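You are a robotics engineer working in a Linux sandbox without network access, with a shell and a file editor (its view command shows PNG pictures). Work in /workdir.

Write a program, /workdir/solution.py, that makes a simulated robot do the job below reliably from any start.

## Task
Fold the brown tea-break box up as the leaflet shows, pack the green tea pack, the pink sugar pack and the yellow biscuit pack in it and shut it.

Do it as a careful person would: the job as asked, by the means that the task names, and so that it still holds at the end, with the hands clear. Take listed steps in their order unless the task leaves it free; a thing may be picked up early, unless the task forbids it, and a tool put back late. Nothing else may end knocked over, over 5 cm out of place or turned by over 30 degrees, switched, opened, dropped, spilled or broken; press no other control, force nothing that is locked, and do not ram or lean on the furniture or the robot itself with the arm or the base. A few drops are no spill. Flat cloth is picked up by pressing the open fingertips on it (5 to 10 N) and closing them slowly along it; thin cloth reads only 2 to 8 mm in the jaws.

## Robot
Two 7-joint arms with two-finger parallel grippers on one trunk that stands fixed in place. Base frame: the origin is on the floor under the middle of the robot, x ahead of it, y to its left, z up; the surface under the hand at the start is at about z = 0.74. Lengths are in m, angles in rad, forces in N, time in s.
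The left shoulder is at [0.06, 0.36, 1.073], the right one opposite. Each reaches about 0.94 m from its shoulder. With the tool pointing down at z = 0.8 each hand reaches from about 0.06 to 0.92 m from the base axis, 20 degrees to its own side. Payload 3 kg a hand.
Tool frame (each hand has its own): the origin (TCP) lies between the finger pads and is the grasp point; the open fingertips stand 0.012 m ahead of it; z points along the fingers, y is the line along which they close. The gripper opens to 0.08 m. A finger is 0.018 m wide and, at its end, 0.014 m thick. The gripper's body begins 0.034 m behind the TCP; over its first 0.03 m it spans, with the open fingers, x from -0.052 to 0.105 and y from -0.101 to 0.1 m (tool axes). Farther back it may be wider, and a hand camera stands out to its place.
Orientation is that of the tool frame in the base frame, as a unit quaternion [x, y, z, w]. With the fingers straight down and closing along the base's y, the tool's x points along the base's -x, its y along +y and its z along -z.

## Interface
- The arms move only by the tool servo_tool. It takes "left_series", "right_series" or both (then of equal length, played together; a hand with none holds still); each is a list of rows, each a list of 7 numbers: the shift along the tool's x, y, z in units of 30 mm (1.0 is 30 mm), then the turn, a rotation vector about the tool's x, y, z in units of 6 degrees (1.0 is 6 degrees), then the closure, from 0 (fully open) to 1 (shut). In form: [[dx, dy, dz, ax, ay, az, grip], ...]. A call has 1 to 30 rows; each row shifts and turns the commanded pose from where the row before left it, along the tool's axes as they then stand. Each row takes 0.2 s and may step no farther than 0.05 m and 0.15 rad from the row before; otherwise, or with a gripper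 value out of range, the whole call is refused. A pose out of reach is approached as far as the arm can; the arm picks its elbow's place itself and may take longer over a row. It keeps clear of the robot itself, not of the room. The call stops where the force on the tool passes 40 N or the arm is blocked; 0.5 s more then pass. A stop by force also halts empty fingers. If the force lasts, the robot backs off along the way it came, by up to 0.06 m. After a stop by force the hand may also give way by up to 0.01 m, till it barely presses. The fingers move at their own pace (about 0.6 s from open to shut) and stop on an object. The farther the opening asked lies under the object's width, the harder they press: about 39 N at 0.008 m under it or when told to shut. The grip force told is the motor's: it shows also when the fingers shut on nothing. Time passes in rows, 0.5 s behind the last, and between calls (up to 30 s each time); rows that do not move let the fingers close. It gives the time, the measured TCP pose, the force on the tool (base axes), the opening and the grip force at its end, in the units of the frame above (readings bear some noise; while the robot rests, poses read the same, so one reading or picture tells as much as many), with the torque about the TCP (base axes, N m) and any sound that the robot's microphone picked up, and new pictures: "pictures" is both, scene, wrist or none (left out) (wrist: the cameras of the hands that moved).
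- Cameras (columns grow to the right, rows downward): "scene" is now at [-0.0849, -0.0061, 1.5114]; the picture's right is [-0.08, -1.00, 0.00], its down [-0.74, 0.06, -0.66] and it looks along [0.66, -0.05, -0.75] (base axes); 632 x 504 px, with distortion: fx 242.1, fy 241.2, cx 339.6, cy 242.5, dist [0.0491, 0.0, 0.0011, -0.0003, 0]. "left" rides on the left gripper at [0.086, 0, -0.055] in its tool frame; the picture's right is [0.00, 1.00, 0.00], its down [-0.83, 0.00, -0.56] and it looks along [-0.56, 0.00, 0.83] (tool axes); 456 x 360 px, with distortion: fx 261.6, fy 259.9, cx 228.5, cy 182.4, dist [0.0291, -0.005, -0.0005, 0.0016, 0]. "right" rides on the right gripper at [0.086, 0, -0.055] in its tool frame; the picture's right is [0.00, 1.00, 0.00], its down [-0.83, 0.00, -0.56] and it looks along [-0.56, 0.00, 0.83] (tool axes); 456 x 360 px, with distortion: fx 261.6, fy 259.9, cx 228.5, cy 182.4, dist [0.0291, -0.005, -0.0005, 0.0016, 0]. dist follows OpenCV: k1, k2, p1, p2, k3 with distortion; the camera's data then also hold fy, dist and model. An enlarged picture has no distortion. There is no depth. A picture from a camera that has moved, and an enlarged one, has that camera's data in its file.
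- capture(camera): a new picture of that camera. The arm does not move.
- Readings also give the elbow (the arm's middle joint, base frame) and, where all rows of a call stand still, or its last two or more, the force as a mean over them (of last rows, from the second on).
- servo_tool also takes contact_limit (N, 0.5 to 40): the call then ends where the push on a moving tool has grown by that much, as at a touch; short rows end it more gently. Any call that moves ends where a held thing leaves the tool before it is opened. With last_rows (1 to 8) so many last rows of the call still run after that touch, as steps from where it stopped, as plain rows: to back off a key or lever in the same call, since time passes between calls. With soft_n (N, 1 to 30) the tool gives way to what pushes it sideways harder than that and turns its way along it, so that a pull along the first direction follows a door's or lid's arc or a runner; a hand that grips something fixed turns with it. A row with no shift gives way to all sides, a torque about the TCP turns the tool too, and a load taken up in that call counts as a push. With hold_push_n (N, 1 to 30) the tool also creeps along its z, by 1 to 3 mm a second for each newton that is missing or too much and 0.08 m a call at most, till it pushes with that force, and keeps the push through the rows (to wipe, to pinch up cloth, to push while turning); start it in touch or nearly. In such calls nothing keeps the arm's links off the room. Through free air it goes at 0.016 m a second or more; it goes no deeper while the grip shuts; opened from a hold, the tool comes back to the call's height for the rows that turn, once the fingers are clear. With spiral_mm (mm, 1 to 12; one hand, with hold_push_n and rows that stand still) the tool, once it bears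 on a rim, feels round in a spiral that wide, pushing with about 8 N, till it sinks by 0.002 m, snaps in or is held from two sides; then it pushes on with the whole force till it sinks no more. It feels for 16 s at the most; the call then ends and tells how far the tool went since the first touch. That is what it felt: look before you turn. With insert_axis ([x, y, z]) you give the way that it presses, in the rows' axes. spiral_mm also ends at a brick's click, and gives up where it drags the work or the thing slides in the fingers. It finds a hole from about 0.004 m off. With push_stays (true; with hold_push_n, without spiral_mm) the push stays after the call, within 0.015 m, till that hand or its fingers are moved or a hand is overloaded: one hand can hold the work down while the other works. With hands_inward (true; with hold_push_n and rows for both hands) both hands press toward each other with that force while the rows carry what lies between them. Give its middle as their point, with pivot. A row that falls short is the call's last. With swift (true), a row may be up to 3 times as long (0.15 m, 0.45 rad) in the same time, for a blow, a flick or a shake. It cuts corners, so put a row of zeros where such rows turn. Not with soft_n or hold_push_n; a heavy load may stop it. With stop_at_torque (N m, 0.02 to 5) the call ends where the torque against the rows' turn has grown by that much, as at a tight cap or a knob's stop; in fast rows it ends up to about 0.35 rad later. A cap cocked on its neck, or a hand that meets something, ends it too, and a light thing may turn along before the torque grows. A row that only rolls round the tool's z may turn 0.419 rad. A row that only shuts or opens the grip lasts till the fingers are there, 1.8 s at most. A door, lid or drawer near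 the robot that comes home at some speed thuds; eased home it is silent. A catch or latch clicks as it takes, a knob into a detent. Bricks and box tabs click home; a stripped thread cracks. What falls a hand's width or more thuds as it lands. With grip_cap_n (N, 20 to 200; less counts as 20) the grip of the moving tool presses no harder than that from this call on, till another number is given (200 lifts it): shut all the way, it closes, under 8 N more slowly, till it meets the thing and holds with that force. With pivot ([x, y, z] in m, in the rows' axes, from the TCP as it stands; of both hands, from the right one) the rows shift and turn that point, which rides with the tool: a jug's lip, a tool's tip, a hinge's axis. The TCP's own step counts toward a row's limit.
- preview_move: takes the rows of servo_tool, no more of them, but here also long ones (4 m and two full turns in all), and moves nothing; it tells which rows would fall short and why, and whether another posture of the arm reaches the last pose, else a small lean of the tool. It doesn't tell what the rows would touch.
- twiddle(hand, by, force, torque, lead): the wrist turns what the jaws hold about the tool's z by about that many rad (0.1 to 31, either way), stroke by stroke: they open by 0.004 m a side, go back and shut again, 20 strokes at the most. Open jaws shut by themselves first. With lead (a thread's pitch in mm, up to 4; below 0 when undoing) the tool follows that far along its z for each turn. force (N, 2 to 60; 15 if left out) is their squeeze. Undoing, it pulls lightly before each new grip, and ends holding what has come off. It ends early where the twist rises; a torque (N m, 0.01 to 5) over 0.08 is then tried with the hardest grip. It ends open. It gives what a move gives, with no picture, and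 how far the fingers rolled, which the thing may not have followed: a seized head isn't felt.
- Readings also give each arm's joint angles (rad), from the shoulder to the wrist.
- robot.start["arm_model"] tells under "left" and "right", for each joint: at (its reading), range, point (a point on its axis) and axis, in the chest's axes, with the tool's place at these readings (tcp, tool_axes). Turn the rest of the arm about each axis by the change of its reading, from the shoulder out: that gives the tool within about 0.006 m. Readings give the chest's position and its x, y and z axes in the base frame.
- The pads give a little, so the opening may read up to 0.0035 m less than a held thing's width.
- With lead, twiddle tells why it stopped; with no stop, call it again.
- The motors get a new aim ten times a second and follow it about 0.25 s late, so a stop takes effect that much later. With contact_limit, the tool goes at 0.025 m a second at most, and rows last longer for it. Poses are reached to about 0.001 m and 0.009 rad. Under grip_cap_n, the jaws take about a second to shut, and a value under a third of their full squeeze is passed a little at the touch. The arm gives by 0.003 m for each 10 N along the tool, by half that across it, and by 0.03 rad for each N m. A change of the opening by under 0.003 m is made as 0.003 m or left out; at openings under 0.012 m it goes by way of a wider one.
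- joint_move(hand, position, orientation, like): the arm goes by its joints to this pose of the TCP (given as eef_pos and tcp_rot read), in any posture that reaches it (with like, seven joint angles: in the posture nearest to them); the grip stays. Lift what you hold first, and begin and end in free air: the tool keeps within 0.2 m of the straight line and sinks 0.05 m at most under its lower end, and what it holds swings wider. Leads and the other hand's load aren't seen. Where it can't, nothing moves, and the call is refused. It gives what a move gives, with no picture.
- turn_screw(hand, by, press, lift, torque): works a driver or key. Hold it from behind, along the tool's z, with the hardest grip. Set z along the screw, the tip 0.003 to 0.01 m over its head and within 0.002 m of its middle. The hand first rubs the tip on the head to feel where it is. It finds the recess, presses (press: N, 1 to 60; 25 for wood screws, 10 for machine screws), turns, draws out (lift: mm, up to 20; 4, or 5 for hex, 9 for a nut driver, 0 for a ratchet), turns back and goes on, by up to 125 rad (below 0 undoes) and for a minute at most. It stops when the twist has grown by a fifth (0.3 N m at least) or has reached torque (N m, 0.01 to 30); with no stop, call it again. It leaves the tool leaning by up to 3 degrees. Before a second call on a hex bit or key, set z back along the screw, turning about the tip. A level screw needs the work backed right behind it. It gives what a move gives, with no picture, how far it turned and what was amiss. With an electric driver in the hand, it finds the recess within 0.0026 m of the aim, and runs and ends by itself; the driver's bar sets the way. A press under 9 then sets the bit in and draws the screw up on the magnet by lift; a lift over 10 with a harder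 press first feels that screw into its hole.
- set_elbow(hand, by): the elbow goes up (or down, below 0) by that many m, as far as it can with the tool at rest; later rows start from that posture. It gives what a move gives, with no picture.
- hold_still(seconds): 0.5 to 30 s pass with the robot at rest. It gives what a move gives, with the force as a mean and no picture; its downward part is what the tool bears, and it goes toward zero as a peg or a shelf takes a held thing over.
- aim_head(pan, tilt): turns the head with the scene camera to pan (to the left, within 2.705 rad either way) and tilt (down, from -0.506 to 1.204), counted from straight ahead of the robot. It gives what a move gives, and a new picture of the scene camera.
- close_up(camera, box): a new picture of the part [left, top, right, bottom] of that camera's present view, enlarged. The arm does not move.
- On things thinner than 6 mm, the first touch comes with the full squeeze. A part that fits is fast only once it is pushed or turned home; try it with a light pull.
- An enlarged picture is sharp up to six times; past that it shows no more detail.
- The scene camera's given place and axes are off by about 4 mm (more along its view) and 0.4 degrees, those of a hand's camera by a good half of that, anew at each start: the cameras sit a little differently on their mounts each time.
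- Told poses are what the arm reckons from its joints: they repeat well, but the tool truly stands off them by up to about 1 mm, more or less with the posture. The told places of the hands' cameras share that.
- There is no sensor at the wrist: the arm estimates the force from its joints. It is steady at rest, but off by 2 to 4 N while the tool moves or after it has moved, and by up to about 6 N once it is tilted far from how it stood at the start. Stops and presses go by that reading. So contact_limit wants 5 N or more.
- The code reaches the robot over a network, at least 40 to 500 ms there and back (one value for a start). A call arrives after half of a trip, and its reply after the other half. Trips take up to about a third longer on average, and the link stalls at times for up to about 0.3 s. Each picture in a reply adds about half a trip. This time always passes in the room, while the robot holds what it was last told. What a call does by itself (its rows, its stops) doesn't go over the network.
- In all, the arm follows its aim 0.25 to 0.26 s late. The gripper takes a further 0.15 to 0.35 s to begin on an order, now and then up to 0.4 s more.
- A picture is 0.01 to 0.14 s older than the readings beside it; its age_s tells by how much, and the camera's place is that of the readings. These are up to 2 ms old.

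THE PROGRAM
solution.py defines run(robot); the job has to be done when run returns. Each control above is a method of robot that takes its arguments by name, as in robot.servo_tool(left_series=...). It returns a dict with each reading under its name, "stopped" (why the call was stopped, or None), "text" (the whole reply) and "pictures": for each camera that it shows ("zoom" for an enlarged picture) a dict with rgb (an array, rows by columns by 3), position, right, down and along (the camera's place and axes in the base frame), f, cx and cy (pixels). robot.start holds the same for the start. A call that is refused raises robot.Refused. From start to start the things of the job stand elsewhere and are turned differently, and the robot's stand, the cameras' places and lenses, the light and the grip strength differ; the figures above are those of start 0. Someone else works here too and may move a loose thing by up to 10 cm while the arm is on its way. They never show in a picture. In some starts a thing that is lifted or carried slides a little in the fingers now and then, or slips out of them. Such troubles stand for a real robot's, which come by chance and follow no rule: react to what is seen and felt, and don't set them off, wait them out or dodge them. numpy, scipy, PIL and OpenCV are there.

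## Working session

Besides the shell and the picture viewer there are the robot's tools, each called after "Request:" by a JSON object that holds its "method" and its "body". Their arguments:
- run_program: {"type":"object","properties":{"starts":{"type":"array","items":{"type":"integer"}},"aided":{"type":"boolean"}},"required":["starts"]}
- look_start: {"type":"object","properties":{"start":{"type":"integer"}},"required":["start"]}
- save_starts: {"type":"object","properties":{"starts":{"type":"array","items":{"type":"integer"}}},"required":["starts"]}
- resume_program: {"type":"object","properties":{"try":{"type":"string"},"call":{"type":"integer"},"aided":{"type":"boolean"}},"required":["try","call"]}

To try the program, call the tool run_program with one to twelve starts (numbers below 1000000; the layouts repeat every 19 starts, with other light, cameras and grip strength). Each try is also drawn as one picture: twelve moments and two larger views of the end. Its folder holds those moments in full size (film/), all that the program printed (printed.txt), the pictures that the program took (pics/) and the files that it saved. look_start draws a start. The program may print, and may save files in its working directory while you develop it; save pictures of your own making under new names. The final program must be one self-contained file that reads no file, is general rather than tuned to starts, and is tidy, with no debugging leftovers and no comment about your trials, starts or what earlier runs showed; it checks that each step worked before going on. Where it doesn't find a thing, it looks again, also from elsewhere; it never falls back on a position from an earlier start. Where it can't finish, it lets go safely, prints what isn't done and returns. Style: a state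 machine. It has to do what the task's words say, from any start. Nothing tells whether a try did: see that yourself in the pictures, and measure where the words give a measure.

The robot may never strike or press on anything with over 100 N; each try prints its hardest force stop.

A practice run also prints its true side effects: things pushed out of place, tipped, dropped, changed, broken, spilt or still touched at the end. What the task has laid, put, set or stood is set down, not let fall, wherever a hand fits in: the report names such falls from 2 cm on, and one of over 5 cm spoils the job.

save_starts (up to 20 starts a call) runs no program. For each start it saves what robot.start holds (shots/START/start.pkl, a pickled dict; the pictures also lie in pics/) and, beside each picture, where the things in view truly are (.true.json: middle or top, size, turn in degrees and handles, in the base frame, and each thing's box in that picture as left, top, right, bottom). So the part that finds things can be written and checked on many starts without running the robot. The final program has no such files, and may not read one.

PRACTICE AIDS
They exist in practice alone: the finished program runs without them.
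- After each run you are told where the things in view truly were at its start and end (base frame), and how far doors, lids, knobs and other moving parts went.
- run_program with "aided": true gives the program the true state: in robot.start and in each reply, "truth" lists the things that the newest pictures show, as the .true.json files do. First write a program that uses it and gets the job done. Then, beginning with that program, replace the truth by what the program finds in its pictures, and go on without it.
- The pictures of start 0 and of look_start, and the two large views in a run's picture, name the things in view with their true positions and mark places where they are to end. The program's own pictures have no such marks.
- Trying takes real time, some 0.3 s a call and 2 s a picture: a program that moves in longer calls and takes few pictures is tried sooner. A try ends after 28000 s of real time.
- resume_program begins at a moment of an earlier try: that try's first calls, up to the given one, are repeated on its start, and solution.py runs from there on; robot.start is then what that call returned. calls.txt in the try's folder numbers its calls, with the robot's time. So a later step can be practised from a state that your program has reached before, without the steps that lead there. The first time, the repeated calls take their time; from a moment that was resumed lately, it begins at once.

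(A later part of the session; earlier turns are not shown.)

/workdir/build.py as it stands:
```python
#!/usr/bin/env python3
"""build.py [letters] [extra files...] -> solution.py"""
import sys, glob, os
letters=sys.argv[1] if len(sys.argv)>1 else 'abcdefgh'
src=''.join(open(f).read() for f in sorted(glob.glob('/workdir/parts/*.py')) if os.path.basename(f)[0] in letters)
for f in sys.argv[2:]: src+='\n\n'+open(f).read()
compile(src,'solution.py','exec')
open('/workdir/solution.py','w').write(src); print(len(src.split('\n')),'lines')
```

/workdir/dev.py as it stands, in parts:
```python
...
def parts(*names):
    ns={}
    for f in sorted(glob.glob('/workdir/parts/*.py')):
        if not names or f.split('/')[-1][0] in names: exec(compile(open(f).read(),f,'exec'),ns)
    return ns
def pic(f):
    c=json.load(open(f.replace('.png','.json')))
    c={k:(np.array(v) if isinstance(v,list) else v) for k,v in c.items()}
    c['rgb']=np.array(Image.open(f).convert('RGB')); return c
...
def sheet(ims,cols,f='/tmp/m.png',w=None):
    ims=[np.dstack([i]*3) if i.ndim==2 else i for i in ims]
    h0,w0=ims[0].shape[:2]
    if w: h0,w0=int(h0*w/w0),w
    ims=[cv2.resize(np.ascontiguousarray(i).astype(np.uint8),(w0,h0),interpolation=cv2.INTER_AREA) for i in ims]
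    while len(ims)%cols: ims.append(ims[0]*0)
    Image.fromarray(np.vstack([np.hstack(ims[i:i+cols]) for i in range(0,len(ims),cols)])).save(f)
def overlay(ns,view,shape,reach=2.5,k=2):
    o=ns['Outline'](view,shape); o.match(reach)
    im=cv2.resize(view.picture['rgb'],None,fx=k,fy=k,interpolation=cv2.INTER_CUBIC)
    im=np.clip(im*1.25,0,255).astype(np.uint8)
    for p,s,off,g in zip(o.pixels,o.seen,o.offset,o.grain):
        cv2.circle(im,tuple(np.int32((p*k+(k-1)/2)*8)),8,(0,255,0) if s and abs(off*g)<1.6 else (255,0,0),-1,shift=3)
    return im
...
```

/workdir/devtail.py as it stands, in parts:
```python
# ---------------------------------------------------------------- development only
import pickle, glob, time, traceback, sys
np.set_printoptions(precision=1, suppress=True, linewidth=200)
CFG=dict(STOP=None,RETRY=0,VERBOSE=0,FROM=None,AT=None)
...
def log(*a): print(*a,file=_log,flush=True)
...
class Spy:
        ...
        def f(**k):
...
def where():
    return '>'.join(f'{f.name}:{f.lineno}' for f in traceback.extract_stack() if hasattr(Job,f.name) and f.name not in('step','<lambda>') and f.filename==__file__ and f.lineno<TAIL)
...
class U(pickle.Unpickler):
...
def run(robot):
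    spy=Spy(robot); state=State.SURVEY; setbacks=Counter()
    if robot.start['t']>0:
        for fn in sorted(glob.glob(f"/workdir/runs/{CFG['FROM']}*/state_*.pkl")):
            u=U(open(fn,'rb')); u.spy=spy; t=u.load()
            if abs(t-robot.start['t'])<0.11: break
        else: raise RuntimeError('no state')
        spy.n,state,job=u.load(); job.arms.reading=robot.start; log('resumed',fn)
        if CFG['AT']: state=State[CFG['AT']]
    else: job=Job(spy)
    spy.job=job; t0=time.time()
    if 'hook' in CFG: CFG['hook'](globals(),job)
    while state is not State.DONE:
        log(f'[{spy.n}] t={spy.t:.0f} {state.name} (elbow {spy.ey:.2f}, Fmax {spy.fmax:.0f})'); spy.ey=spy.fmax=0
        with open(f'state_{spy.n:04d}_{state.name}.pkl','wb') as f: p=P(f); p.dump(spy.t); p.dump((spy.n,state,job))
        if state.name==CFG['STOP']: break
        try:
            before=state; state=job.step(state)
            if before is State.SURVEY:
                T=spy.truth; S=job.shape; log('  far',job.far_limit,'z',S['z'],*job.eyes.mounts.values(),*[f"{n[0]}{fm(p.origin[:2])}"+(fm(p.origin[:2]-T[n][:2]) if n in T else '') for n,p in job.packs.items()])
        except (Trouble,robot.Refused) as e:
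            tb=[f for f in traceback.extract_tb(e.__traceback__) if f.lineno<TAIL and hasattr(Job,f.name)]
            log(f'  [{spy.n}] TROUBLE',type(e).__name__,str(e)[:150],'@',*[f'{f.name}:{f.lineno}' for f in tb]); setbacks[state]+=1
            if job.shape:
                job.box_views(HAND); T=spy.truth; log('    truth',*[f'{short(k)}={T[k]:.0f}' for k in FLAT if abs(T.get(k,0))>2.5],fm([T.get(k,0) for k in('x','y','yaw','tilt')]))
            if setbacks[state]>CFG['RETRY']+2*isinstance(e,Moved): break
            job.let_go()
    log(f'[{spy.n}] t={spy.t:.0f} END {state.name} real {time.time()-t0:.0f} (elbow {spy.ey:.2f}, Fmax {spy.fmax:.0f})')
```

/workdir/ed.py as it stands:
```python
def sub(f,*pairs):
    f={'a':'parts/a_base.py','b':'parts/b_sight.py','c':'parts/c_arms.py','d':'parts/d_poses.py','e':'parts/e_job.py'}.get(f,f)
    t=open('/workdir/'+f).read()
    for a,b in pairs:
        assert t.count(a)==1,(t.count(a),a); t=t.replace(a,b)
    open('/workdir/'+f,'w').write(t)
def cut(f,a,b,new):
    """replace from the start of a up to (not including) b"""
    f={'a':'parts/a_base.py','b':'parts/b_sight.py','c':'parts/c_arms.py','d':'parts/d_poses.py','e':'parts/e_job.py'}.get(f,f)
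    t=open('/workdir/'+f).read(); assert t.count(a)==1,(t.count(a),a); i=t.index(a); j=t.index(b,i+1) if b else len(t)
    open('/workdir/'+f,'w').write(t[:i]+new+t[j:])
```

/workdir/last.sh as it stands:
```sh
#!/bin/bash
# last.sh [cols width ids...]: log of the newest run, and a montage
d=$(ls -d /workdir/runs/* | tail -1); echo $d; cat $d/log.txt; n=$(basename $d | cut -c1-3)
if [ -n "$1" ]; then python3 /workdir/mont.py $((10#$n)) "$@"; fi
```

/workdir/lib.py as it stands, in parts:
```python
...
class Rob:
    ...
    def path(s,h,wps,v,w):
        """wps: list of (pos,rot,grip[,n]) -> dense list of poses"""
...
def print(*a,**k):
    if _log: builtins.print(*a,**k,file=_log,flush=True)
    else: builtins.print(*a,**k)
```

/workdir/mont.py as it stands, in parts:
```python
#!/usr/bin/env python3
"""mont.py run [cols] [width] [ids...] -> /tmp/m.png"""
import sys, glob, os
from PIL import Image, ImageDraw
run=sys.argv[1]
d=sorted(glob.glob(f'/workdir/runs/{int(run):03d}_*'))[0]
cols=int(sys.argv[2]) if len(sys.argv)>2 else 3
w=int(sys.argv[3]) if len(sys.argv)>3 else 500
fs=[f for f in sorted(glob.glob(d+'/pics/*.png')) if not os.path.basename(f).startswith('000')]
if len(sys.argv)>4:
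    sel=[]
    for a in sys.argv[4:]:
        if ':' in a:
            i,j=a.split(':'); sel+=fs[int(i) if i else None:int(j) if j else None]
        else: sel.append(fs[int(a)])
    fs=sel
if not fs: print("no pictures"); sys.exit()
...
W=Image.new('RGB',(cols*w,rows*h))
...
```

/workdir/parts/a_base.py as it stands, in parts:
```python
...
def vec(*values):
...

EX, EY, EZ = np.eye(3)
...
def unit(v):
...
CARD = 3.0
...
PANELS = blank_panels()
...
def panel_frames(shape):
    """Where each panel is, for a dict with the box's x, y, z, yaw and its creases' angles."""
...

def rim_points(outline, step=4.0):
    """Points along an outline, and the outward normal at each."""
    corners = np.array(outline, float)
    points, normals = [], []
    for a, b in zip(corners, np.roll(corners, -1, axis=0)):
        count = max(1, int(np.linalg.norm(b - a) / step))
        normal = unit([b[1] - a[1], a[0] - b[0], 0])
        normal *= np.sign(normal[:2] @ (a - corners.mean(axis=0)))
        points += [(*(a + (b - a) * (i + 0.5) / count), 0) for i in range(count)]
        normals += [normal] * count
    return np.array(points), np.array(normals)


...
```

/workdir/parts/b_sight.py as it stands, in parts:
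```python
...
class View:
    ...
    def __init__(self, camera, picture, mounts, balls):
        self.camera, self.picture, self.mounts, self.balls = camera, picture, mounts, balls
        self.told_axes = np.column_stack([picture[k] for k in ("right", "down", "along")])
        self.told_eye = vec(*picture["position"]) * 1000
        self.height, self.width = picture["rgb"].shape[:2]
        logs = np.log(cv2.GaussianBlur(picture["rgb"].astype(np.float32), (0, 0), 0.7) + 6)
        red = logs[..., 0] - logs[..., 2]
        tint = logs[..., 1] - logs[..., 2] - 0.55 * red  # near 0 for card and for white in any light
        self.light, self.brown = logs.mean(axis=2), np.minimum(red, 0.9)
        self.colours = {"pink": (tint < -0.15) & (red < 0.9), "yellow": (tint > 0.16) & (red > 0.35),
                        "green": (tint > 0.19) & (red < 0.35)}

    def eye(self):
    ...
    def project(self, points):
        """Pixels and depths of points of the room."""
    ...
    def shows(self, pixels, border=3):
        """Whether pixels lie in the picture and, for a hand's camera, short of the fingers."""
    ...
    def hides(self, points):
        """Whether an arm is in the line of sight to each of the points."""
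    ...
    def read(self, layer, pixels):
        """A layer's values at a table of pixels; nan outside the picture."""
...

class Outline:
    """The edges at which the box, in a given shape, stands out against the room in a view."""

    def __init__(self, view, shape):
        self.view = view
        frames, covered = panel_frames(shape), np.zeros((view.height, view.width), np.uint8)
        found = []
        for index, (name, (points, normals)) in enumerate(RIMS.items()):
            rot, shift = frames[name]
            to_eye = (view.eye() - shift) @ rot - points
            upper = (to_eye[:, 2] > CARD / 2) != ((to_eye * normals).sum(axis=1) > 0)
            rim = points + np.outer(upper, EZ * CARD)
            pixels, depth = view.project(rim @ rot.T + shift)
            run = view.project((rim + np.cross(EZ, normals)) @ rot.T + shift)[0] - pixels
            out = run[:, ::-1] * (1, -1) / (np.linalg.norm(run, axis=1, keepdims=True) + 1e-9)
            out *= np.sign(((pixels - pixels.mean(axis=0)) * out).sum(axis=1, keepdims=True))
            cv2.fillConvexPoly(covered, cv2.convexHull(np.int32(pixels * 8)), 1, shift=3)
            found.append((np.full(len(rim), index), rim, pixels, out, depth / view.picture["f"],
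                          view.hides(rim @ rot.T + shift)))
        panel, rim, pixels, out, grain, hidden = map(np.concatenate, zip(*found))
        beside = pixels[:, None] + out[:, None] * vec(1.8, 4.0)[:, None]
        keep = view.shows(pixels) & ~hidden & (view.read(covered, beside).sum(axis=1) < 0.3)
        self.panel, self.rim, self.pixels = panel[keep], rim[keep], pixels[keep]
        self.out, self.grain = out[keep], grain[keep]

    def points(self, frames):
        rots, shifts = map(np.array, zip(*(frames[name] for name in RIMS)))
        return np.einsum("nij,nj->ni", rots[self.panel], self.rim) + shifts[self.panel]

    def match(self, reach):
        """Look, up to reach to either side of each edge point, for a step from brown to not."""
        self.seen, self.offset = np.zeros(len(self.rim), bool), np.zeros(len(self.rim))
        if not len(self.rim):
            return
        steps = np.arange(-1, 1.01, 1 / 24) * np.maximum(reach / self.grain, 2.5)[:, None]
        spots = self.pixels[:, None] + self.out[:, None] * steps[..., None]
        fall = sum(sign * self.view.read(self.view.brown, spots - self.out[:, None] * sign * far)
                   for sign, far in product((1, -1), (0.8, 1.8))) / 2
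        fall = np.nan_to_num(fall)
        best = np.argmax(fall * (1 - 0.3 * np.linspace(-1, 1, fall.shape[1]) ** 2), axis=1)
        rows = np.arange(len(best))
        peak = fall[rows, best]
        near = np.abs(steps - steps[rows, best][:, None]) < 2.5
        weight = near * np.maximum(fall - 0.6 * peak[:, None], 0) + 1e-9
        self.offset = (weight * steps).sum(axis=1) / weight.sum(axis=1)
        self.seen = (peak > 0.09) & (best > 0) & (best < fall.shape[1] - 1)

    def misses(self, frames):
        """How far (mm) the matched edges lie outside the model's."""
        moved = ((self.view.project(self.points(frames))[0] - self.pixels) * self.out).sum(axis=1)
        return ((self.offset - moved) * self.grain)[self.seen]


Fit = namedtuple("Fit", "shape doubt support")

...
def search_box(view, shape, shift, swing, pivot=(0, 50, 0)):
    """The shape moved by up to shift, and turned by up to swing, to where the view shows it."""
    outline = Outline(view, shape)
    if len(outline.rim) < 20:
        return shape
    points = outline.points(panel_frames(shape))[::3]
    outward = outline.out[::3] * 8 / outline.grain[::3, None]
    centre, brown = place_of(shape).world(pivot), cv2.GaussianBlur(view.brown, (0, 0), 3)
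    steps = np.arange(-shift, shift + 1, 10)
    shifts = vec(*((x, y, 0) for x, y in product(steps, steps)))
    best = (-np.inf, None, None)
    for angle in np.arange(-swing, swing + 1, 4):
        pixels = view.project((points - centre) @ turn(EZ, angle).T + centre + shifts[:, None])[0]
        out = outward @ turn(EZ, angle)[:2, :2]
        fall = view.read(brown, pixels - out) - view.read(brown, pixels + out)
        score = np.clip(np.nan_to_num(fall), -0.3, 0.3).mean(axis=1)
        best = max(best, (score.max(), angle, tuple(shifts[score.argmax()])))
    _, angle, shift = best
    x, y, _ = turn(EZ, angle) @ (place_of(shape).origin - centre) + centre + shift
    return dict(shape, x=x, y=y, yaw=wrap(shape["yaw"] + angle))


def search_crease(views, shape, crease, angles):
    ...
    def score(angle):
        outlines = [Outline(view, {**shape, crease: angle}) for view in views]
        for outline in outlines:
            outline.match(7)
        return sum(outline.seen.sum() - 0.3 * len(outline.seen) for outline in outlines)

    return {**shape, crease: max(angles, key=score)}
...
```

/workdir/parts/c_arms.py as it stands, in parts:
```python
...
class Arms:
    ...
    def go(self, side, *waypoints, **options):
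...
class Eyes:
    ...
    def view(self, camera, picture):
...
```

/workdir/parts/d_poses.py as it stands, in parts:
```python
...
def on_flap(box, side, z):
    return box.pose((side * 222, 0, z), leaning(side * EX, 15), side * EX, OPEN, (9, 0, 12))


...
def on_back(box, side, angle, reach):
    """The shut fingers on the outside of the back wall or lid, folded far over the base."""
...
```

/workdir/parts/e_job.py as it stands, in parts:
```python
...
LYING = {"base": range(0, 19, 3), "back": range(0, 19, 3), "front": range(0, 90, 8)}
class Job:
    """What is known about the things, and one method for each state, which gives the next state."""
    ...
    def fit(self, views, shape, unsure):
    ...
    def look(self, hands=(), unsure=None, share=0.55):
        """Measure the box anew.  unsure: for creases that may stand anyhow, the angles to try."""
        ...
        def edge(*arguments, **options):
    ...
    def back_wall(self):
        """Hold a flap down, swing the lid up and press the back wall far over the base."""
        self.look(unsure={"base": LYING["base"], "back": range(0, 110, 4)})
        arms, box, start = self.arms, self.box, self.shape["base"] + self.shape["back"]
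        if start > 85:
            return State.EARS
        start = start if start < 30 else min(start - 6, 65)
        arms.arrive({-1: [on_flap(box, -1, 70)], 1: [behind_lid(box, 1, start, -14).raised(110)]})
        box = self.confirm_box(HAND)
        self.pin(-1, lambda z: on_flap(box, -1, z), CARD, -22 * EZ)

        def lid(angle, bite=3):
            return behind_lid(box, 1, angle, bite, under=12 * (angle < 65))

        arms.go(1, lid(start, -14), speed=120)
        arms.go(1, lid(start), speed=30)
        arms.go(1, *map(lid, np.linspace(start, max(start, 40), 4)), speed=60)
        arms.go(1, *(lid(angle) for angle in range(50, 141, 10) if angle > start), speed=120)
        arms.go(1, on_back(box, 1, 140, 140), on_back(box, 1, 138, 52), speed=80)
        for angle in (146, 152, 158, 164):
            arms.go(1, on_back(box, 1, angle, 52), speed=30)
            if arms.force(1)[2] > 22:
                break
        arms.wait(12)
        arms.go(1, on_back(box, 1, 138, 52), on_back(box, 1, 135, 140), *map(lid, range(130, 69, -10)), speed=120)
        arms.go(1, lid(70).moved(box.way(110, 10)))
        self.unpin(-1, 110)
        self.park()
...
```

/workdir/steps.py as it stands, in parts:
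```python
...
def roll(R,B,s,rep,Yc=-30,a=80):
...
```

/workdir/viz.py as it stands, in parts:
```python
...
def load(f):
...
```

View /tmp/m.png

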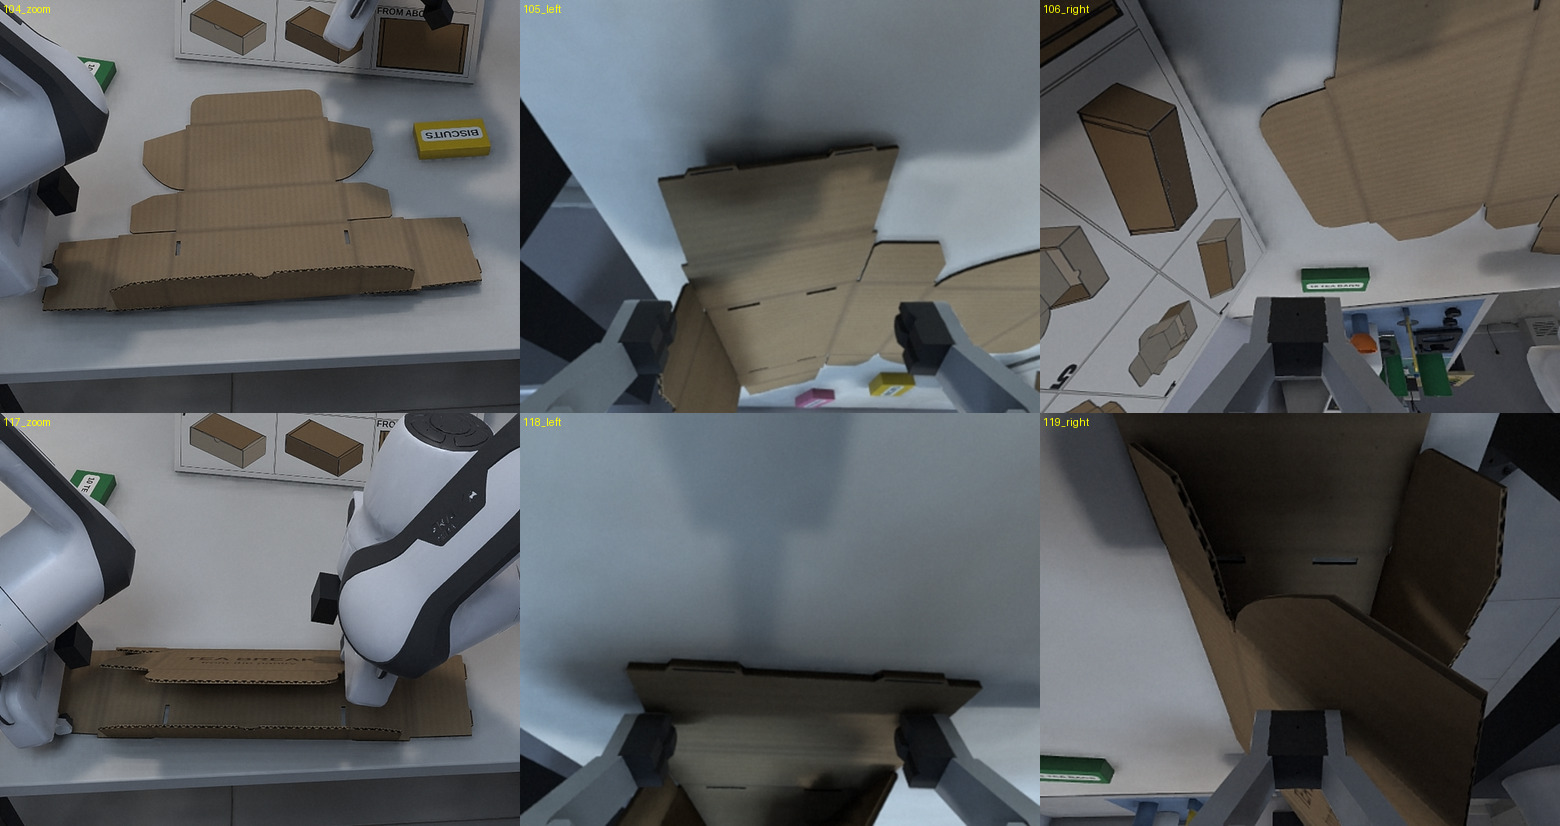

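```bash
cd /workdir; python3 - <<'E'
from ed import *
cut('a','def rim_points',None,'''def rim_points(name, step=4.0):
    """Points along a panel's outline, the outward normal at each, and whether the card is cut there."""
    corners = np.array(PANELS[name].outline, float)
    points, normals = [], []
    for a, b in zip(corners, np.roll(corners, -1, axis=0)):
        count = max(1, int(np.linalg.norm(b - a) / step))
        normal = unit([b[1] - a[1], a[0] - b[0], 0])
        normal *= np.sign(normal[:2] @ (a - corners.mean(axis=0)))
        points += [(*(a + (b - a) * (i + 0.5) / count), 0) for i in range(count)]
        normals += [normal] * count
    creases = [panel for key, panel in PANELS.items() if name in (key, panel.parent)]
    cut = np.all([abs((vec(*points) - (*p.hinge, 0)) @ np.cross(EZ, p.axis)) > 0.5 for p in creases], axis=0)
    return np.array(points), np.array(normals), cut


def behind_card(frames, eye, points):
    """Whether a panel is in the line of sight to each of the points."""
    hidden = np.zeros(len(points), bool)
    for name, (rot, shift) in frames.items():
        start, ends = (eye - shift) @ rot - EZ * CARD / 2, (points - shift) @ rot - EZ * CARD / 2
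        through = (start[2] * ends[:, 2] < 0) & (abs(ends[:, 2]) > CARD)
        spots = start + (ends[through] - start) * start[2] / (start[2] - ends[through, 2:])
        rim, normals, _ = RIMS[name]
        hidden[through] |= (spots @ normals.T - (rim * normals).sum(axis=1) < 1.5).all(axis=1)
    return hidden


RIMS = {name: rim_points(name) for name in PANELS}
''')
cut('b','class Outline:','Fit = namedtuple','''class Outline:
    """The edges that the box, in a given shape, shows in a view.

    Outer edges stand out against the room; the others are cut edges in front of more card.
    """

    def __init__(self, view, shape):
        self.view = view
        frames, covered = panel_frames(shape), np.zeros((view.height, view.width), np.uint8)
        found = []
        for index, (name, (points, normals, cut)) in enumerate(RIMS.items()):
            rot, shift = frames[name]
            to_eye = (view.eye() - shift) @ rot - points
            upper = (to_eye[:, 2] > CARD / 2) != ((to_eye * normals).sum(axis=1) > 0)
            rim = points + np.outer(upper, EZ * CARD)
            pixels, depth = view.project(rim @ rot.T + shift)
            run = view.project((rim + np.cross(EZ, normals)) @ rot.T + shift)[0] - pixels
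            out = run[:, ::-1] * (1, -1) / (np.linalg.norm(run, axis=1, keepdims=True) + 1e-9)
            out *= np.sign(((pixels - pixels.mean(axis=0)) * out).sum(axis=1, keepdims=True))
            cv2.fillConvexPoly(covered, cv2.convexHull(np.int32(pixels * 8)), 1, shift=3)
            found.append((np.full(len(rim), index), rim, pixels, out, depth / view.picture["f"], cut))
        self.panel, self.rim, pixels, out, grain, cut = map(np.concatenate, zip(*found))
        beside = pixels[:, None] + out[:, None] * vec(1.8, 4.0)[:, None]
        outer = view.read(covered, beside).sum(axis=1) < 0.3
        self.rim[~outer, 2] = CARD / 2
        points = self.points(frames)
        inner = cut & (points[:, 2] > shape["z"] + 25) & ~behind_card(frames, view.eye(), points)
        keep = view.shows(pixels) & ~view.hides(points) & (outer | inner)
        self.panel, self.rim, self.pixels = self.panel[keep], self.rim[keep], view.project(points)[0][keep]
        self.out, self.grain, self.outer = out[keep], grain[keep], outer[keep]

    def points(self, frames):
        rots, shifts = map(np.array, zip(*(frames[name] for name in RIMS)))
        return np.einsum("nij,nj->ni", rots[self.panel], self.rim) + shifts[self.panel]

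    def match(self, reach):
        """Look, up to reach to either side of each point, for a step from brown or for a cut edge."""
        self.seen, self.offset = np.zeros(len(self.rim), bool), np.zeros(len(self.rim))
        if not len(self.rim):
            return
        steps = np.arange(-1, 1.01, 1 / 24) * np.maximum(reach / self.grain, 2.5)[:, None]
        spots = self.pixels[:, None] + self.out[:, None] * steps[..., None]
        fall = sum(sign * self.view.read(self.view.brown, spots - self.out[:, None] * sign * far)
                   for sign, far in product((1, -1), (0.8, 1.8))) / 2
        fall = np.nan_to_num(np.where(self.outer[:, None], fall, self.view.read(self.view.rough, spots)))
        best = np.argmax(fall * (1 - 0.3 * np.linspace(-1, 1, fall.shape[1]) ** 2), axis=1)
        rows = np.arange(len(best))
        peak = fall[rows, best]
        near = np.abs(steps - steps[rows, best][:, None]) < 2.5
        weight = near * np.maximum(fall - 0.6 * peak[:, None], 0) + 1e-9
        self.offset = (weight * steps).sum(axis=1) / weight.sum(axis=1)
        self.seen = (peak > 0.09) & (best > 0) & (best < fall.shape[1] - 1)

    def misses(self, frames):
        """How far (mm) the matched edges lie outside the model's; cut edges count half."""
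        moved = ((self.view.project(self.points(frames))[0] - self.pixels) * self.out).sum(axis=1)
        return ((self.offset - moved) * self.grain * (0.5 + 0.5 * self.outer))[self.seen]


''')
sub('b',('''        self.colours =''','''        slope = np.hypot(*np.gradient(np.log(cv2.GaussianBlur(picture["rgb"][..., 0].astype(np.float32), (0, 0), 0.7) + 6)))
        self.rough = 1.5 * cv2.GaussianBlur(slope, (0, 0), 1.5)
        self.colours ='''),
('''    if len(outline.rim) < 20:
        return shape
    points = outline.points(panel_frames(shape))[::3]
    outward = outline.out[::3] * 8 / outline.grain[::3, None]
''','''    some = np.flatnonzero(outline.outer)[::3]
    if len(some) < 7:
        return shape
    points, outward = outline.points(panel_frames(shape))[some], outline.out[some] * 8 / outline.grain[some, None]
'''))
E
cat >> dev.py <<'E'

def looks(ns,run):
    """the logged looks of a run, with views"""
    d=sorted(glob.glob(f'/workdir/runs/{run}*'))[0]; out=pickle.load(open(d+'/looks.pkl','rb'))
    fs=[f for f in sorted(glob.glob(d+'/pics/*.png')) if '/000' not in f]
    calls=[int(l.split()[0].strip('.:')) for l in open(d+'/calls.txt') if ('close_up' in l or 'capture' in l)]
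    calls=calls[-len(fs):]; by=dict(zip(calls,fs))
    for L in out:
        L['files']=[by[n] for n,c in L['pics']]
        L['views']=lambda L=L:[ns['View'](c,pic(f),{k:v.copy() for k,v in L['mounts'].items()},b) for (n,c),f,b in zip(L['pics'],L['files'],L['balls'])]
    return out
E
head -5 runs/070_start1/calls.txt; grep -c . runs/070_start1/calls.txt
cat > t.py <<'E'
from dev import *
ns=parts(); globals().update({k:v for k,v in ns.items() if not k.startswith('__')})
ims=[]
for L in looks(ns,'070')[2:]:
    vs=L['views'](); f=Job.fit(None,vs,L['prior'],L['unsure'])
    print(sum(f.support.values()),{k:(round(f.shape[k]),round(L['truth'].get(k,-99))) for k in ('x','y','base','front','back','left front ear')})
    ims.append(overlay(ns,vs[0],f.shape,k=2))
    if len(ims)==1: ims.append(np.clip(vs[0].rough*1000,0,255))
sheet(ims[:2],2,w=780)
E
rm /tmp/m.png; time python3 t.py
```

```text
1 2.0 s servo_tool
2 2.1 s close_up
3 2.5 s close_up
4 5.1 s servo_tool
5 5.2 s capture
97
[1928. 1928.] {'x': (455, 456), 'y': (20, 20), 'base': (12, 12), 'front': (46, 69), 'back': (0, 0), 'left front ear': (-1, 0)}
[1920. 1920.] {'x': (455, 456), 'y': (20, 20), 'base': (12, 12), 'front': (46, 69), 'back': (0, 0), 'left front ear': (-1, 0)}
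[1924. 1924.] {'x': (455, 456), 'y': (20, 20), 'base': (12, 12), 'front': (46, 69), 'back': (0, 0), 'left front ear': (-1, 0)}
[2812. 2844.] {'x': (455, 456), 'y': (20, 20), 'base': (12, 12), 'front': (46, 69), 'back': (1, 0), 'left front ear': (-1, 0)}
real	0m4.912s
user	0m4.424s
sys	0m0.317s
```

View /tmp/m.png

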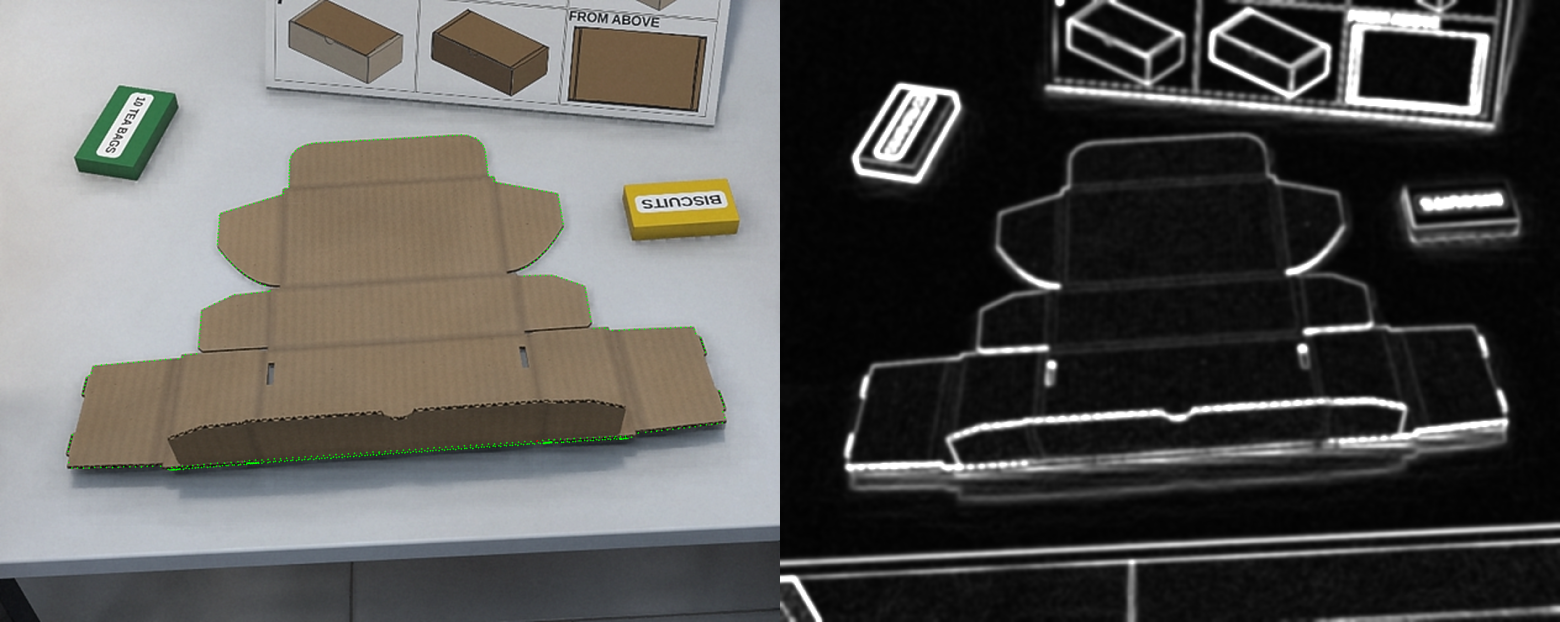

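```bash
cd /workdir; python3 - <<'E'
from ed import *
sub('b',('''        outlines = [Outline(view, {**shape, crease: angle}) for view in views]
        for outline in outlines:
            outline.match(7)
        return sum(outline.seen.sum() - 0.3 * len(outline.seen) for outline in outlines)
''','''        return sum(Outline(view, {**shape, crease: angle}).explained(5) for view in views)
'''),
('''    def misses(self, frames):''','''    def explained(self, reach):
        """A score for the length of picture edge that the shape accounts for, less what it lacks."""
        self.match(reach)
        spots = (self.pixels + self.out * self.offset[:, None])[self.seen]
        marks, radius = np.zeros(self.view.light.shape, np.uint8), 3 / np.median(np.append(self.grain, 1))
        for spot in np.int32(spots * 8):
            cv2.circle(marks, tuple(spot), int(radius * 8), 1, -1, shift=3)
        slack = np.abs(self.offset * self.grain)[self.seen].sum() / reach
        return marks.sum() / (2.7 * radius ** 2) - 0.5 * (~self.seen).sum() - 0.3 * slack

    def misses(self, frames):'''))
E
rm /tmp/m.png; time python3 t.py
```

```text
[2144. 2160.] {'x': (455, 456), 'y': (20, 20), 'base': (12, 12), 'front': (70, 69), 'back': (0, 0), 'left front ear': (-2, 0)}
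[2144. 2160.] {'x': (455, 456), 'y': (20, 20), 'base': (12, 12), 'front': (70, 69), 'back': (0, 0), 'left front ear': (-2, 0)}
[1924. 1924.] {'x': (455, 456), 'y': (20, 20), 'base': (12, 12), 'front': (46, 69), 'back': (0, 0), 'left front ear': (-1, 0)}
[2812. 2844.] {'x': (455, 456), 'y': (20, 20), 'base': (12, 12), 'front': (46, 69), 'back': (1, 0), 'left front ear': (-1, 0)}
real	0m4.174s
user	0m4.196s
sys	0m0.146s
```

```bash
cd /workdir; python3 - <<'E'
from ed import *
sub('d',('(side * 222, 0, z)','(side * 205, 0, z)'))
sub('e',('CARD, -22 * EZ)\n\n        def lid','CARD, -30 * EZ)\n\n        def lid'),
('''        arms.go(1, *(lid(angle) for angle in range(50, 141, 10) if angle > start), speed=120)
''','''        arms.go(1, *(lid(angle) for angle in range(50, 141, 10) if angle > start), speed=15)
'''),
('''        """Hold a flap down, swing the lid up and press the back wall far over the base."""''','''        """Hold a flap down, swing the lid up and press the back wall far over the base.

        The swing is slow, so that the crease yields before its spring can turn the blank.
        """'''),
('''self.look(unsure={"base": LYING["base"], "back": range(0, 110, 4)})''','''self.look(unsure=dict(LYING, back=range(0, 110, 4)))'''),
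('on_back(box, 1, 138, 52), speed=80)\n        for','on_back(box, 1, 138, 52), speed=40)\n        for'))
E
printf "STOP='PACK'\nFROM='070'\n" > cfg.py; ./build.py abcde devtail.py
```

```text
1674 lines
```

Request:
{"method": "resume_program", "body": {"try": "070_start1", "call": 77, "aided": true}}

```text
start 1: the program crashed; ended at 129 s after 0 calls; force stops 0; side effects: none; picture: runs/071_start1/film.png
truly, at the start (base frame, m): brown tea-break box middle [0.456, 0.022, 0.741], turned -88.0 degrees; green tea pack middle [0.764, 0.262, 0.749], turned 165.0 degrees; brown tea-break box inside top [0.46, 0.022, 0.743], turned -88.0 degrees; pink sugar pack middle [0.527, -0.311, 0.748], turned -104.0 degrees; yellow biscuit pack middle [0.62, -0.225, 0.749], turned 92.0 degrees; brown tea-break box right lid wing middle [0.639, -0.088, 0.741], turned to 0.0 degrees (shut 90.0, open 0.0); brown tea-break box right inner wall middle [0.462, -0.182, 0.741], turned to 0.0 degrees (shut 90.0, open 0.0); brown tea-break box right back ear middle [0.549, -0.102, 0.741], turned to 0.0 degrees (shut 90.0, open 0.0); brown tea-break box left back ear middle [0.541, 0.15, 0.741], turned to 0.0 degrees (shut 90.0, open 0.0); brown tea-break box right wall top middle [0.461, -0.148, 0.741], turned to 0.0 degrees (shut 90.0, open 0.0); brown tea-break box left lid wing middle [0.633, 0.142, 0.741], turned to 0.0 degrees (shut 90.0, open 0.0); brown tea-break box left outer wall middle [0.452, 0.157, 0.741], turned to -0.0 degrees (shut 90.0, open 0.0); brown tea-break box left wall top middle [0.451, 0.191, 0.741], turned to 0.0 degrees (shut 90.0, open 0.0); brown tea-break box back wall middle [0.547, 0.024, 0.741], turned to -0.0 degrees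 (shut 90.0, open 0.0); brown tea-break box right outer wall middle [0.46, -0.113, 0.741], turned to -0.0 degrees (shut 90.0, open 0.0); brown tea-break box left inner wall middle [0.45, 0.226, 0.741], turned to 0.0 degrees (shut 90.0, open 0.0)
truly, at the end (base frame, m): brown tea-break box middle [0.456, 0.02, 0.754], turned -88.0 degrees; green tea pack middle [0.764, 0.262, 0.749], turned 165.0 degrees; brown tea-break box inside top [0.46, 0.02, 0.755], turned -88.0 degrees; pink sugar pack middle [0.529, -0.362, 0.748], turned -104.0 degrees; yellow biscuit pack middle [0.64, -0.222, 0.749], turned 92.0 degrees; brown tea-break box left inner wall middle [0.451, 0.224, 0.754], turned to -0.0 degrees (shut 90.0, open 0.0); thumb nut middle [0.575, 0.52, 0.747], turned -90.0 degrees; cup sign middle [0.666, 0.515, 0.795], turned -90.0 degrees; brown tea-break box left wall top middle [0.452, 0.189, 0.754], turned to -0.0 degrees (shut 90.0, open 0.0); brown tea-break box right inner wall middle [0.462, -0.184, 0.754], turned to -0.0 degrees (shut 90.0, open 0.0); brown tea-break box left front ear middle [0.391, 0.144, 0.796], turned to -0.0 degrees (shut 90.0, open 0.0); thumb nut middle [0.575, 0.6, 0.747], turned -90.0 degrees; brown tea-break box left outer wall middle [0.452, 0.155, 0.754], turned to 0.3 degrees (shut 90.0, open 0.0); brown tea-break box right wall top middle [0.461, -0.15, 0.754], turned to -0.0 degrees (shut 90.0, open 0.0); brown tea-break box right front ear middle [0.398, -0.108, 0.796], turned to -0.0 degrees (shut 90.0, open 0.0); brown tea-break box left back ear middle [0.541, 0.148, 0.742], turned to 0.1 degrees (shut 90.0, open 0.0)
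truly, parts that move: brown tea-break box right lid wing turns from 90 (shut) to 0 (open) degrees: 0 at the start, 0 to 0.1 on the way, 0.1 at the end; brown tea-break box right inner wall turns from 90 (shut) to 0 (open) degrees: 0 at the start, 0 to 0 on the way, -0 at the end; brown tea-break box right back ear turns from 90 (shut) to 0 (open) degrees: 0 at the start, 0 to 0.1 on the way, 0 at the end; brown tea-break box left back ear turns from 90 (shut) to 0 (open) degrees: 0 at the start, 0 to 0.1 on the way, 0.1 at the end; brown tea-break box right wall top turns from 90 (shut) to 0 (open) degrees: 0 at the start, 0 to 0 on the way, -0 at the end; brown tea-break box left lid wing turns from 90 (shut) to 0 (open) degrees: 0 at the start, 0 to 0.2 on the way, 0.2 at the end; brown tea-break box left outer wall turns from 90 (shut) to 0 (open) degrees: -0 at the start, -0 to 1.3 on the way, 0.3 at the end; brown tea-break box left wall top turns from 90 (shut) to 0 (open) degrees: 0 at the start, 0 to 0 on the way, -0 at the end
Traceback (most recent call last):
  File "solution.py", line 1652, in run
    else: raise RuntimeError('no state')
          ^^^^^^^^^^^^^^^^^^^^^^^^^^^^^^
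RuntimeError: no state
```

```bash
cd /workdir; ./last.sh
```

```text
/workdir/runs/071_start1
```

```bash
cd /workdir; python3 - <<'E'
from ed import *
cut('devtail.py',"        for fn in sorted(glob.glob(f\"/workdir/runs/{CFG['FROM']}*/state_","        spy.n,state,job=u.load()","""        r_,n_=CFG['FROM']; fn=max(glob.glob(f"/workdir/runs/{r_:03d}*/state_{n_:04d}_*.pkl"),key=os.path.getmtime)
        u=U(open(fn,'rb')); u.spy=spy; t=u.load()
""")
sub('devtail.py',("import pickle, glob, time, traceback, sys","import pickle, glob, time, traceback, sys, os"))
E
printf "STOP='PACK'\nFROM=(70,77)\n" > cfg.py; ./build.py abcde devtail.py
```

```text
1672 lines
```

Request:
{"method": "resume_program", "body": {"try": "070_start1", "call": 77, "aided": true}}

```text
start 1: the program ran to its end; ended at 199 s after 33 calls; force stops 0; side effects: none; picture: runs/072_start1/film.png
truly, at the start (base frame, m): brown tea-break box middle [0.456, 0.022, 0.741], turned -88.0 degrees; green tea pack middle [0.764, 0.262, 0.749], turned 165.0 degrees; brown tea-break box inside top [0.46, 0.022, 0.743], turned -88.0 degrees; pink sugar pack middle [0.527, -0.311, 0.748], turned -104.0 degrees; yellow biscuit pack middle [0.62, -0.225, 0.749], turned 92.0 degrees; brown tea-break box right lid wing middle [0.639, -0.088, 0.741], turned to 0.0 degrees (shut 90.0, open 0.0); brown tea-break box right inner wall middle [0.462, -0.182, 0.741], turned to 0.0 degrees (shut 90.0, open 0.0); brown tea-break box right back ear middle [0.549, -0.102, 0.741], turned to 0.0 degrees (shut 90.0, open 0.0); brown tea-break box left back ear middle [0.541, 0.15, 0.741], turned to 0.0 degrees (shut 90.0, open 0.0); brown tea-break box right wall top middle [0.461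, -0.148, 0.741], turned to 0.0 degrees (shut 90.0, open 0.0); brown tea-break box left lid wing middle [0.633, 0.142, 0.741], turned to 0.0 degrees (shut 90.0, open 0.0); brown tea-break box left outer wall middle [0.452, 0.157, 0.741], turned to -0.0 degrees (shut 90.0, open 0.0); brown tea-break box left wall top middle [0.451, 0.191, 0.741], turned to 0.0 degrees (shut 90.0, open 0.0); brown tea-break box back wall middle [0.547, 0.024, 0.741], turned to -0.0 degrees (shut 90.0, open 0.0); brown tea-break box right outer wall middle [0.46, -0.113, 0.741], turned to -0.0 degrees (shut 90.0, open 0.0); brown tea-break box left inner wall middle [0.45, 0.226, 0.741], turned to 0.0 degrees (shut 90.0, open 0.0)
truly, at the end (base frame, m): brown tea-break box middle [0.454, 0.02, 0.741], turned -89.0 degrees; green tea pack middle [0.764, 0.262, 0.749], turned 165.0 degrees; brown tea-break box inside top [0.458, 0.02, 0.743], turned -89.0 degrees; pink sugar pack middle [0.529, -0.362, 0.748], turned -104.0 degrees; yellow biscuit pack middle [0.64, -0.222, 0.749], turned 92.0 degrees; brown tea-break box left lid wing middle [0.499, 0.136, 0.862], turned to 0.2 degrees (shut 90.0, open 0.0); brown tea-break box left inner wall middle [0.45, 0.224, 0.742], turned to 0.5 degrees (shut 90.0, open 0.0); brown tea-break box left wall top middle [0.451, 0.19, 0.742], turned to -0.5 degrees (shut 90.0, open 0.0); brown tea-break box left back ear middle [0.524, 0.142, 0.773], turned to -37.0 degrees (shut 90.0, open 0.0); brown tea-break box left outer wall middle [0.451, 0.155, 0.742], turned to 0.0 degrees (shut 90.0, open 0.0); brown tea-break box left front ear middle [0.378, 0.145, 0.768], turned to -0.0 degrees (shut 90.0, open 0.0); brown tea-break box right lid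 wing middle [0.503, -0.094, 0.862], turned to 1.1 degrees (shut 90.0, open 0.0); brown tea-break box right inner wall middle [0.458, -0.184, 0.742], turned to 0.1 degrees (shut 90.0, open 0.0); brown tea-break box right back ear middle [0.528, -0.099, 0.773], turned to -37.0 degrees (shut 90.0, open 0.0); brown tea-break box right wall top middle [0.457, -0.15, 0.742], turned to 0.2 degrees (shut 90.0, open 0.0); brown tea-break box tuck flap middle [0.492, 0.021, 0.946], turned to 0.9 degrees (shut 90.0, open 0.0)
truly, parts that move: brown tea-break box right lid wing turns from 90 (shut) to 0 (open) degrees: 0 at the start, 0 to 7.5 on the way, 1.1 at the end; brown tea-break box right inner wall turns from 90 (shut) to 0 (open) degrees: 0 at the start, 0 to 0.2 on the way, 0.1 at the end; brown tea-break box right back ear turns from 90 (shut) to 0 (open) degrees: 0 at the start, -68.4 to 0 on the way, -37 at the end; brown tea-break box left back ear turns from 90 (shut) to 0 (open) degrees: 0 at the start, -68.4 to 0.1 on the way, -37 at the end; brown tea-break box right wall top turns from 90 (shut) to 0 (open) degrees: 0 at the start, 0 to 0.2 on the way, 0.2 at the end; brown tea-break box left lid wing turns from 90 (shut) to 0 (open) degrees: 0 at the start, 0 to 0.2 on the way, 0.2 at the end; brown tea-break box left outer wall turns from 90 (shut) to 0 (open) degrees: -0 at the start, -1.2 to 0.3 on the way, 0 at the end; brown tea-break box left wall top turns from 90 (shut) to 0 (open) degrees: 0 at the start, -0.6 to 0.1 on the way, -0.5 at the end
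```

```bash
cd /workdir; ./last.sh
```

```text
/workdir/runs/072_start1
resumed /workdir/runs/070_start1/state_0077_BACK_WALL.pkl
[77] t=128 BACK_WALL (elbow 0.00, Fmax 0)
  [78] look 2144/2160 d0.4,0.3,0.1 (455,20,-89) err(-1.4,0.2,-0.6) b=12/12 F=70/69
  [86] look 3024/3104 d0.2,0.2,0.1 (455,20,-89) err(-1.5,0.2,-0.6) b=12/12 F=70/70
   [107] stopped stopped in row 4 (right hand): the arm was blocked; the commanded pose is now the measured one
  [107] TROUBLE Stopped stopped in row 4 (right hand): the arm was blocked; the commanded pose is now the measured one @ step:1555 back_wall:1334 park:1034
    truth F=63 B=95 lBe=-37 rBe=-37 (454,20,-89,0)
[110] t=199 END BACK_WALL real 131 (elbow -0.43, Fmax 30)
```

```bash
cd /workdir; cut -c1-170 runs/072_start1/moves.txt | sed 's/Lback_wall//'; python3 mont.py 72 3 520 -3:
```

```text
   [79] :1314 l(-196.9,-1.9,73.9) F(-1,-0,1) g79.9 j2.7,0.3,-1.9 e0.32 r(108.2,249.0,145.6) F(-1,-1,1) g0.0 j1.8,0.6,-0.9 e-0.37
   [81] :1314 l(-196.8,-0.1,72.8) F(-1,-1,1) g79.9 j2.7,0.3,-1.9 e0.32
   [83] :1314 r(107.7,249.5,147.7) F(-0,-2,0) g0.0 j1.8,0.5,-0.9 e-0.37
   [87] :1316>pin:1041 l(-196.3,0.4,18.5) F(1,-2,0) g79.9 j2.6,0.2,-2.1 e0.32
   [88] :1316>pin:1042 l(-196.6,0.4,8.6) F(1,-1,2) g79.9 j2.6,0.1,-2.2 e0.32
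   [89] :1316>pin:1044 l(-196.5,0.3,4.9) F(-0,-7,29) g79.9 j2.6,0.1,-2.2 e0.32
   [90] :1321 r(107.7,248.7,27.0) F(1,-1,2) g0.0 j1.7,0.4,-0.9 e-0.36
   [91] :1322 r(104.2,235.0,28.3) F(4,4,2) g0.0 j1.8,0.3,-0.8 e-0.36
   [92] :1323 r(104.6,200.3,99.0) F(4,3,3) g0.0 j2.0,0.4,-0.8 e-0.37
   [93] :1324 r(113.4,144.2,135.5) F(0,1,1) g0.0 j2.2,0.3,-0.8 e-0.38
   [94] :1324 r(116.1,80.4,149.3) F(2,1,2) g0.0 j2.4,0.3,-0.9 e-0.38
   [95] :1324 r(115.2,14.3,134.4) F(-0,2,4) g0.0 j2.6,0.1,-0.9 e-0.37
   [96] :1324 r(115.5,-38.0,95.4) F(1,0,3) g0.0 j2.8,-0.1,-0.9 e-0.36
   [97] :1325 r(74.6,35.4,36.9) F(-1,-1,4) g0.0 j2.3,0.3,-0.9 e-0.31
   [98] :1327 r(74.6,32.9,33.8) F(-0,3,9) g0.0 j2.3,0.3,-0.9 e-0.31
   [99] :1327 r(74.7,31.1,31.7) F(2,5,12) g0.0 j2.3,0.3,-0.8 e-0.31
   [100] :1327 r(74.6,29.3,28.9) F(3,6,19) g0.0 j2.3,0.2,-0.8 e-0.31
   [101] :1327 r(74.7,28.0,26.6) F(3,5,24) g0.0 j2.3,0.2,-0.8 e-0.31
   [103] :1331 r(115.4,125.6,147.7) F(0,-1,2) g0.0 j2.3,0.3,-0.9 e-0.37
   [104] :1332 r(224.1,135.7,148.1) F(1,-0,1) g0.0 j2.3,0.4,-1.2 e-0.41
   [105] :1333>unpin:1050 l(-195.9,0.3,8.6) F(0,-2,0) g79.9 j2.6,0.1,-2.1 e0.32
   [106] :1333>unpin:1051 l(-195.9,-0.3,106.8) F(-0,-2,-1) g79.9 j2.7,0.4,-1.8 e0.33
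   [107] :1334>park:1034 l(-269.2,1.9,152.3) F(-1,-2,1) g79.9 j2.7,0.6,-1.9 e0.35 r(305.6,134.6,162.1) F(0,-1,1) g55.8 j2.4,0.5,-1.4 e-0.43
3 (1560, 413)
```

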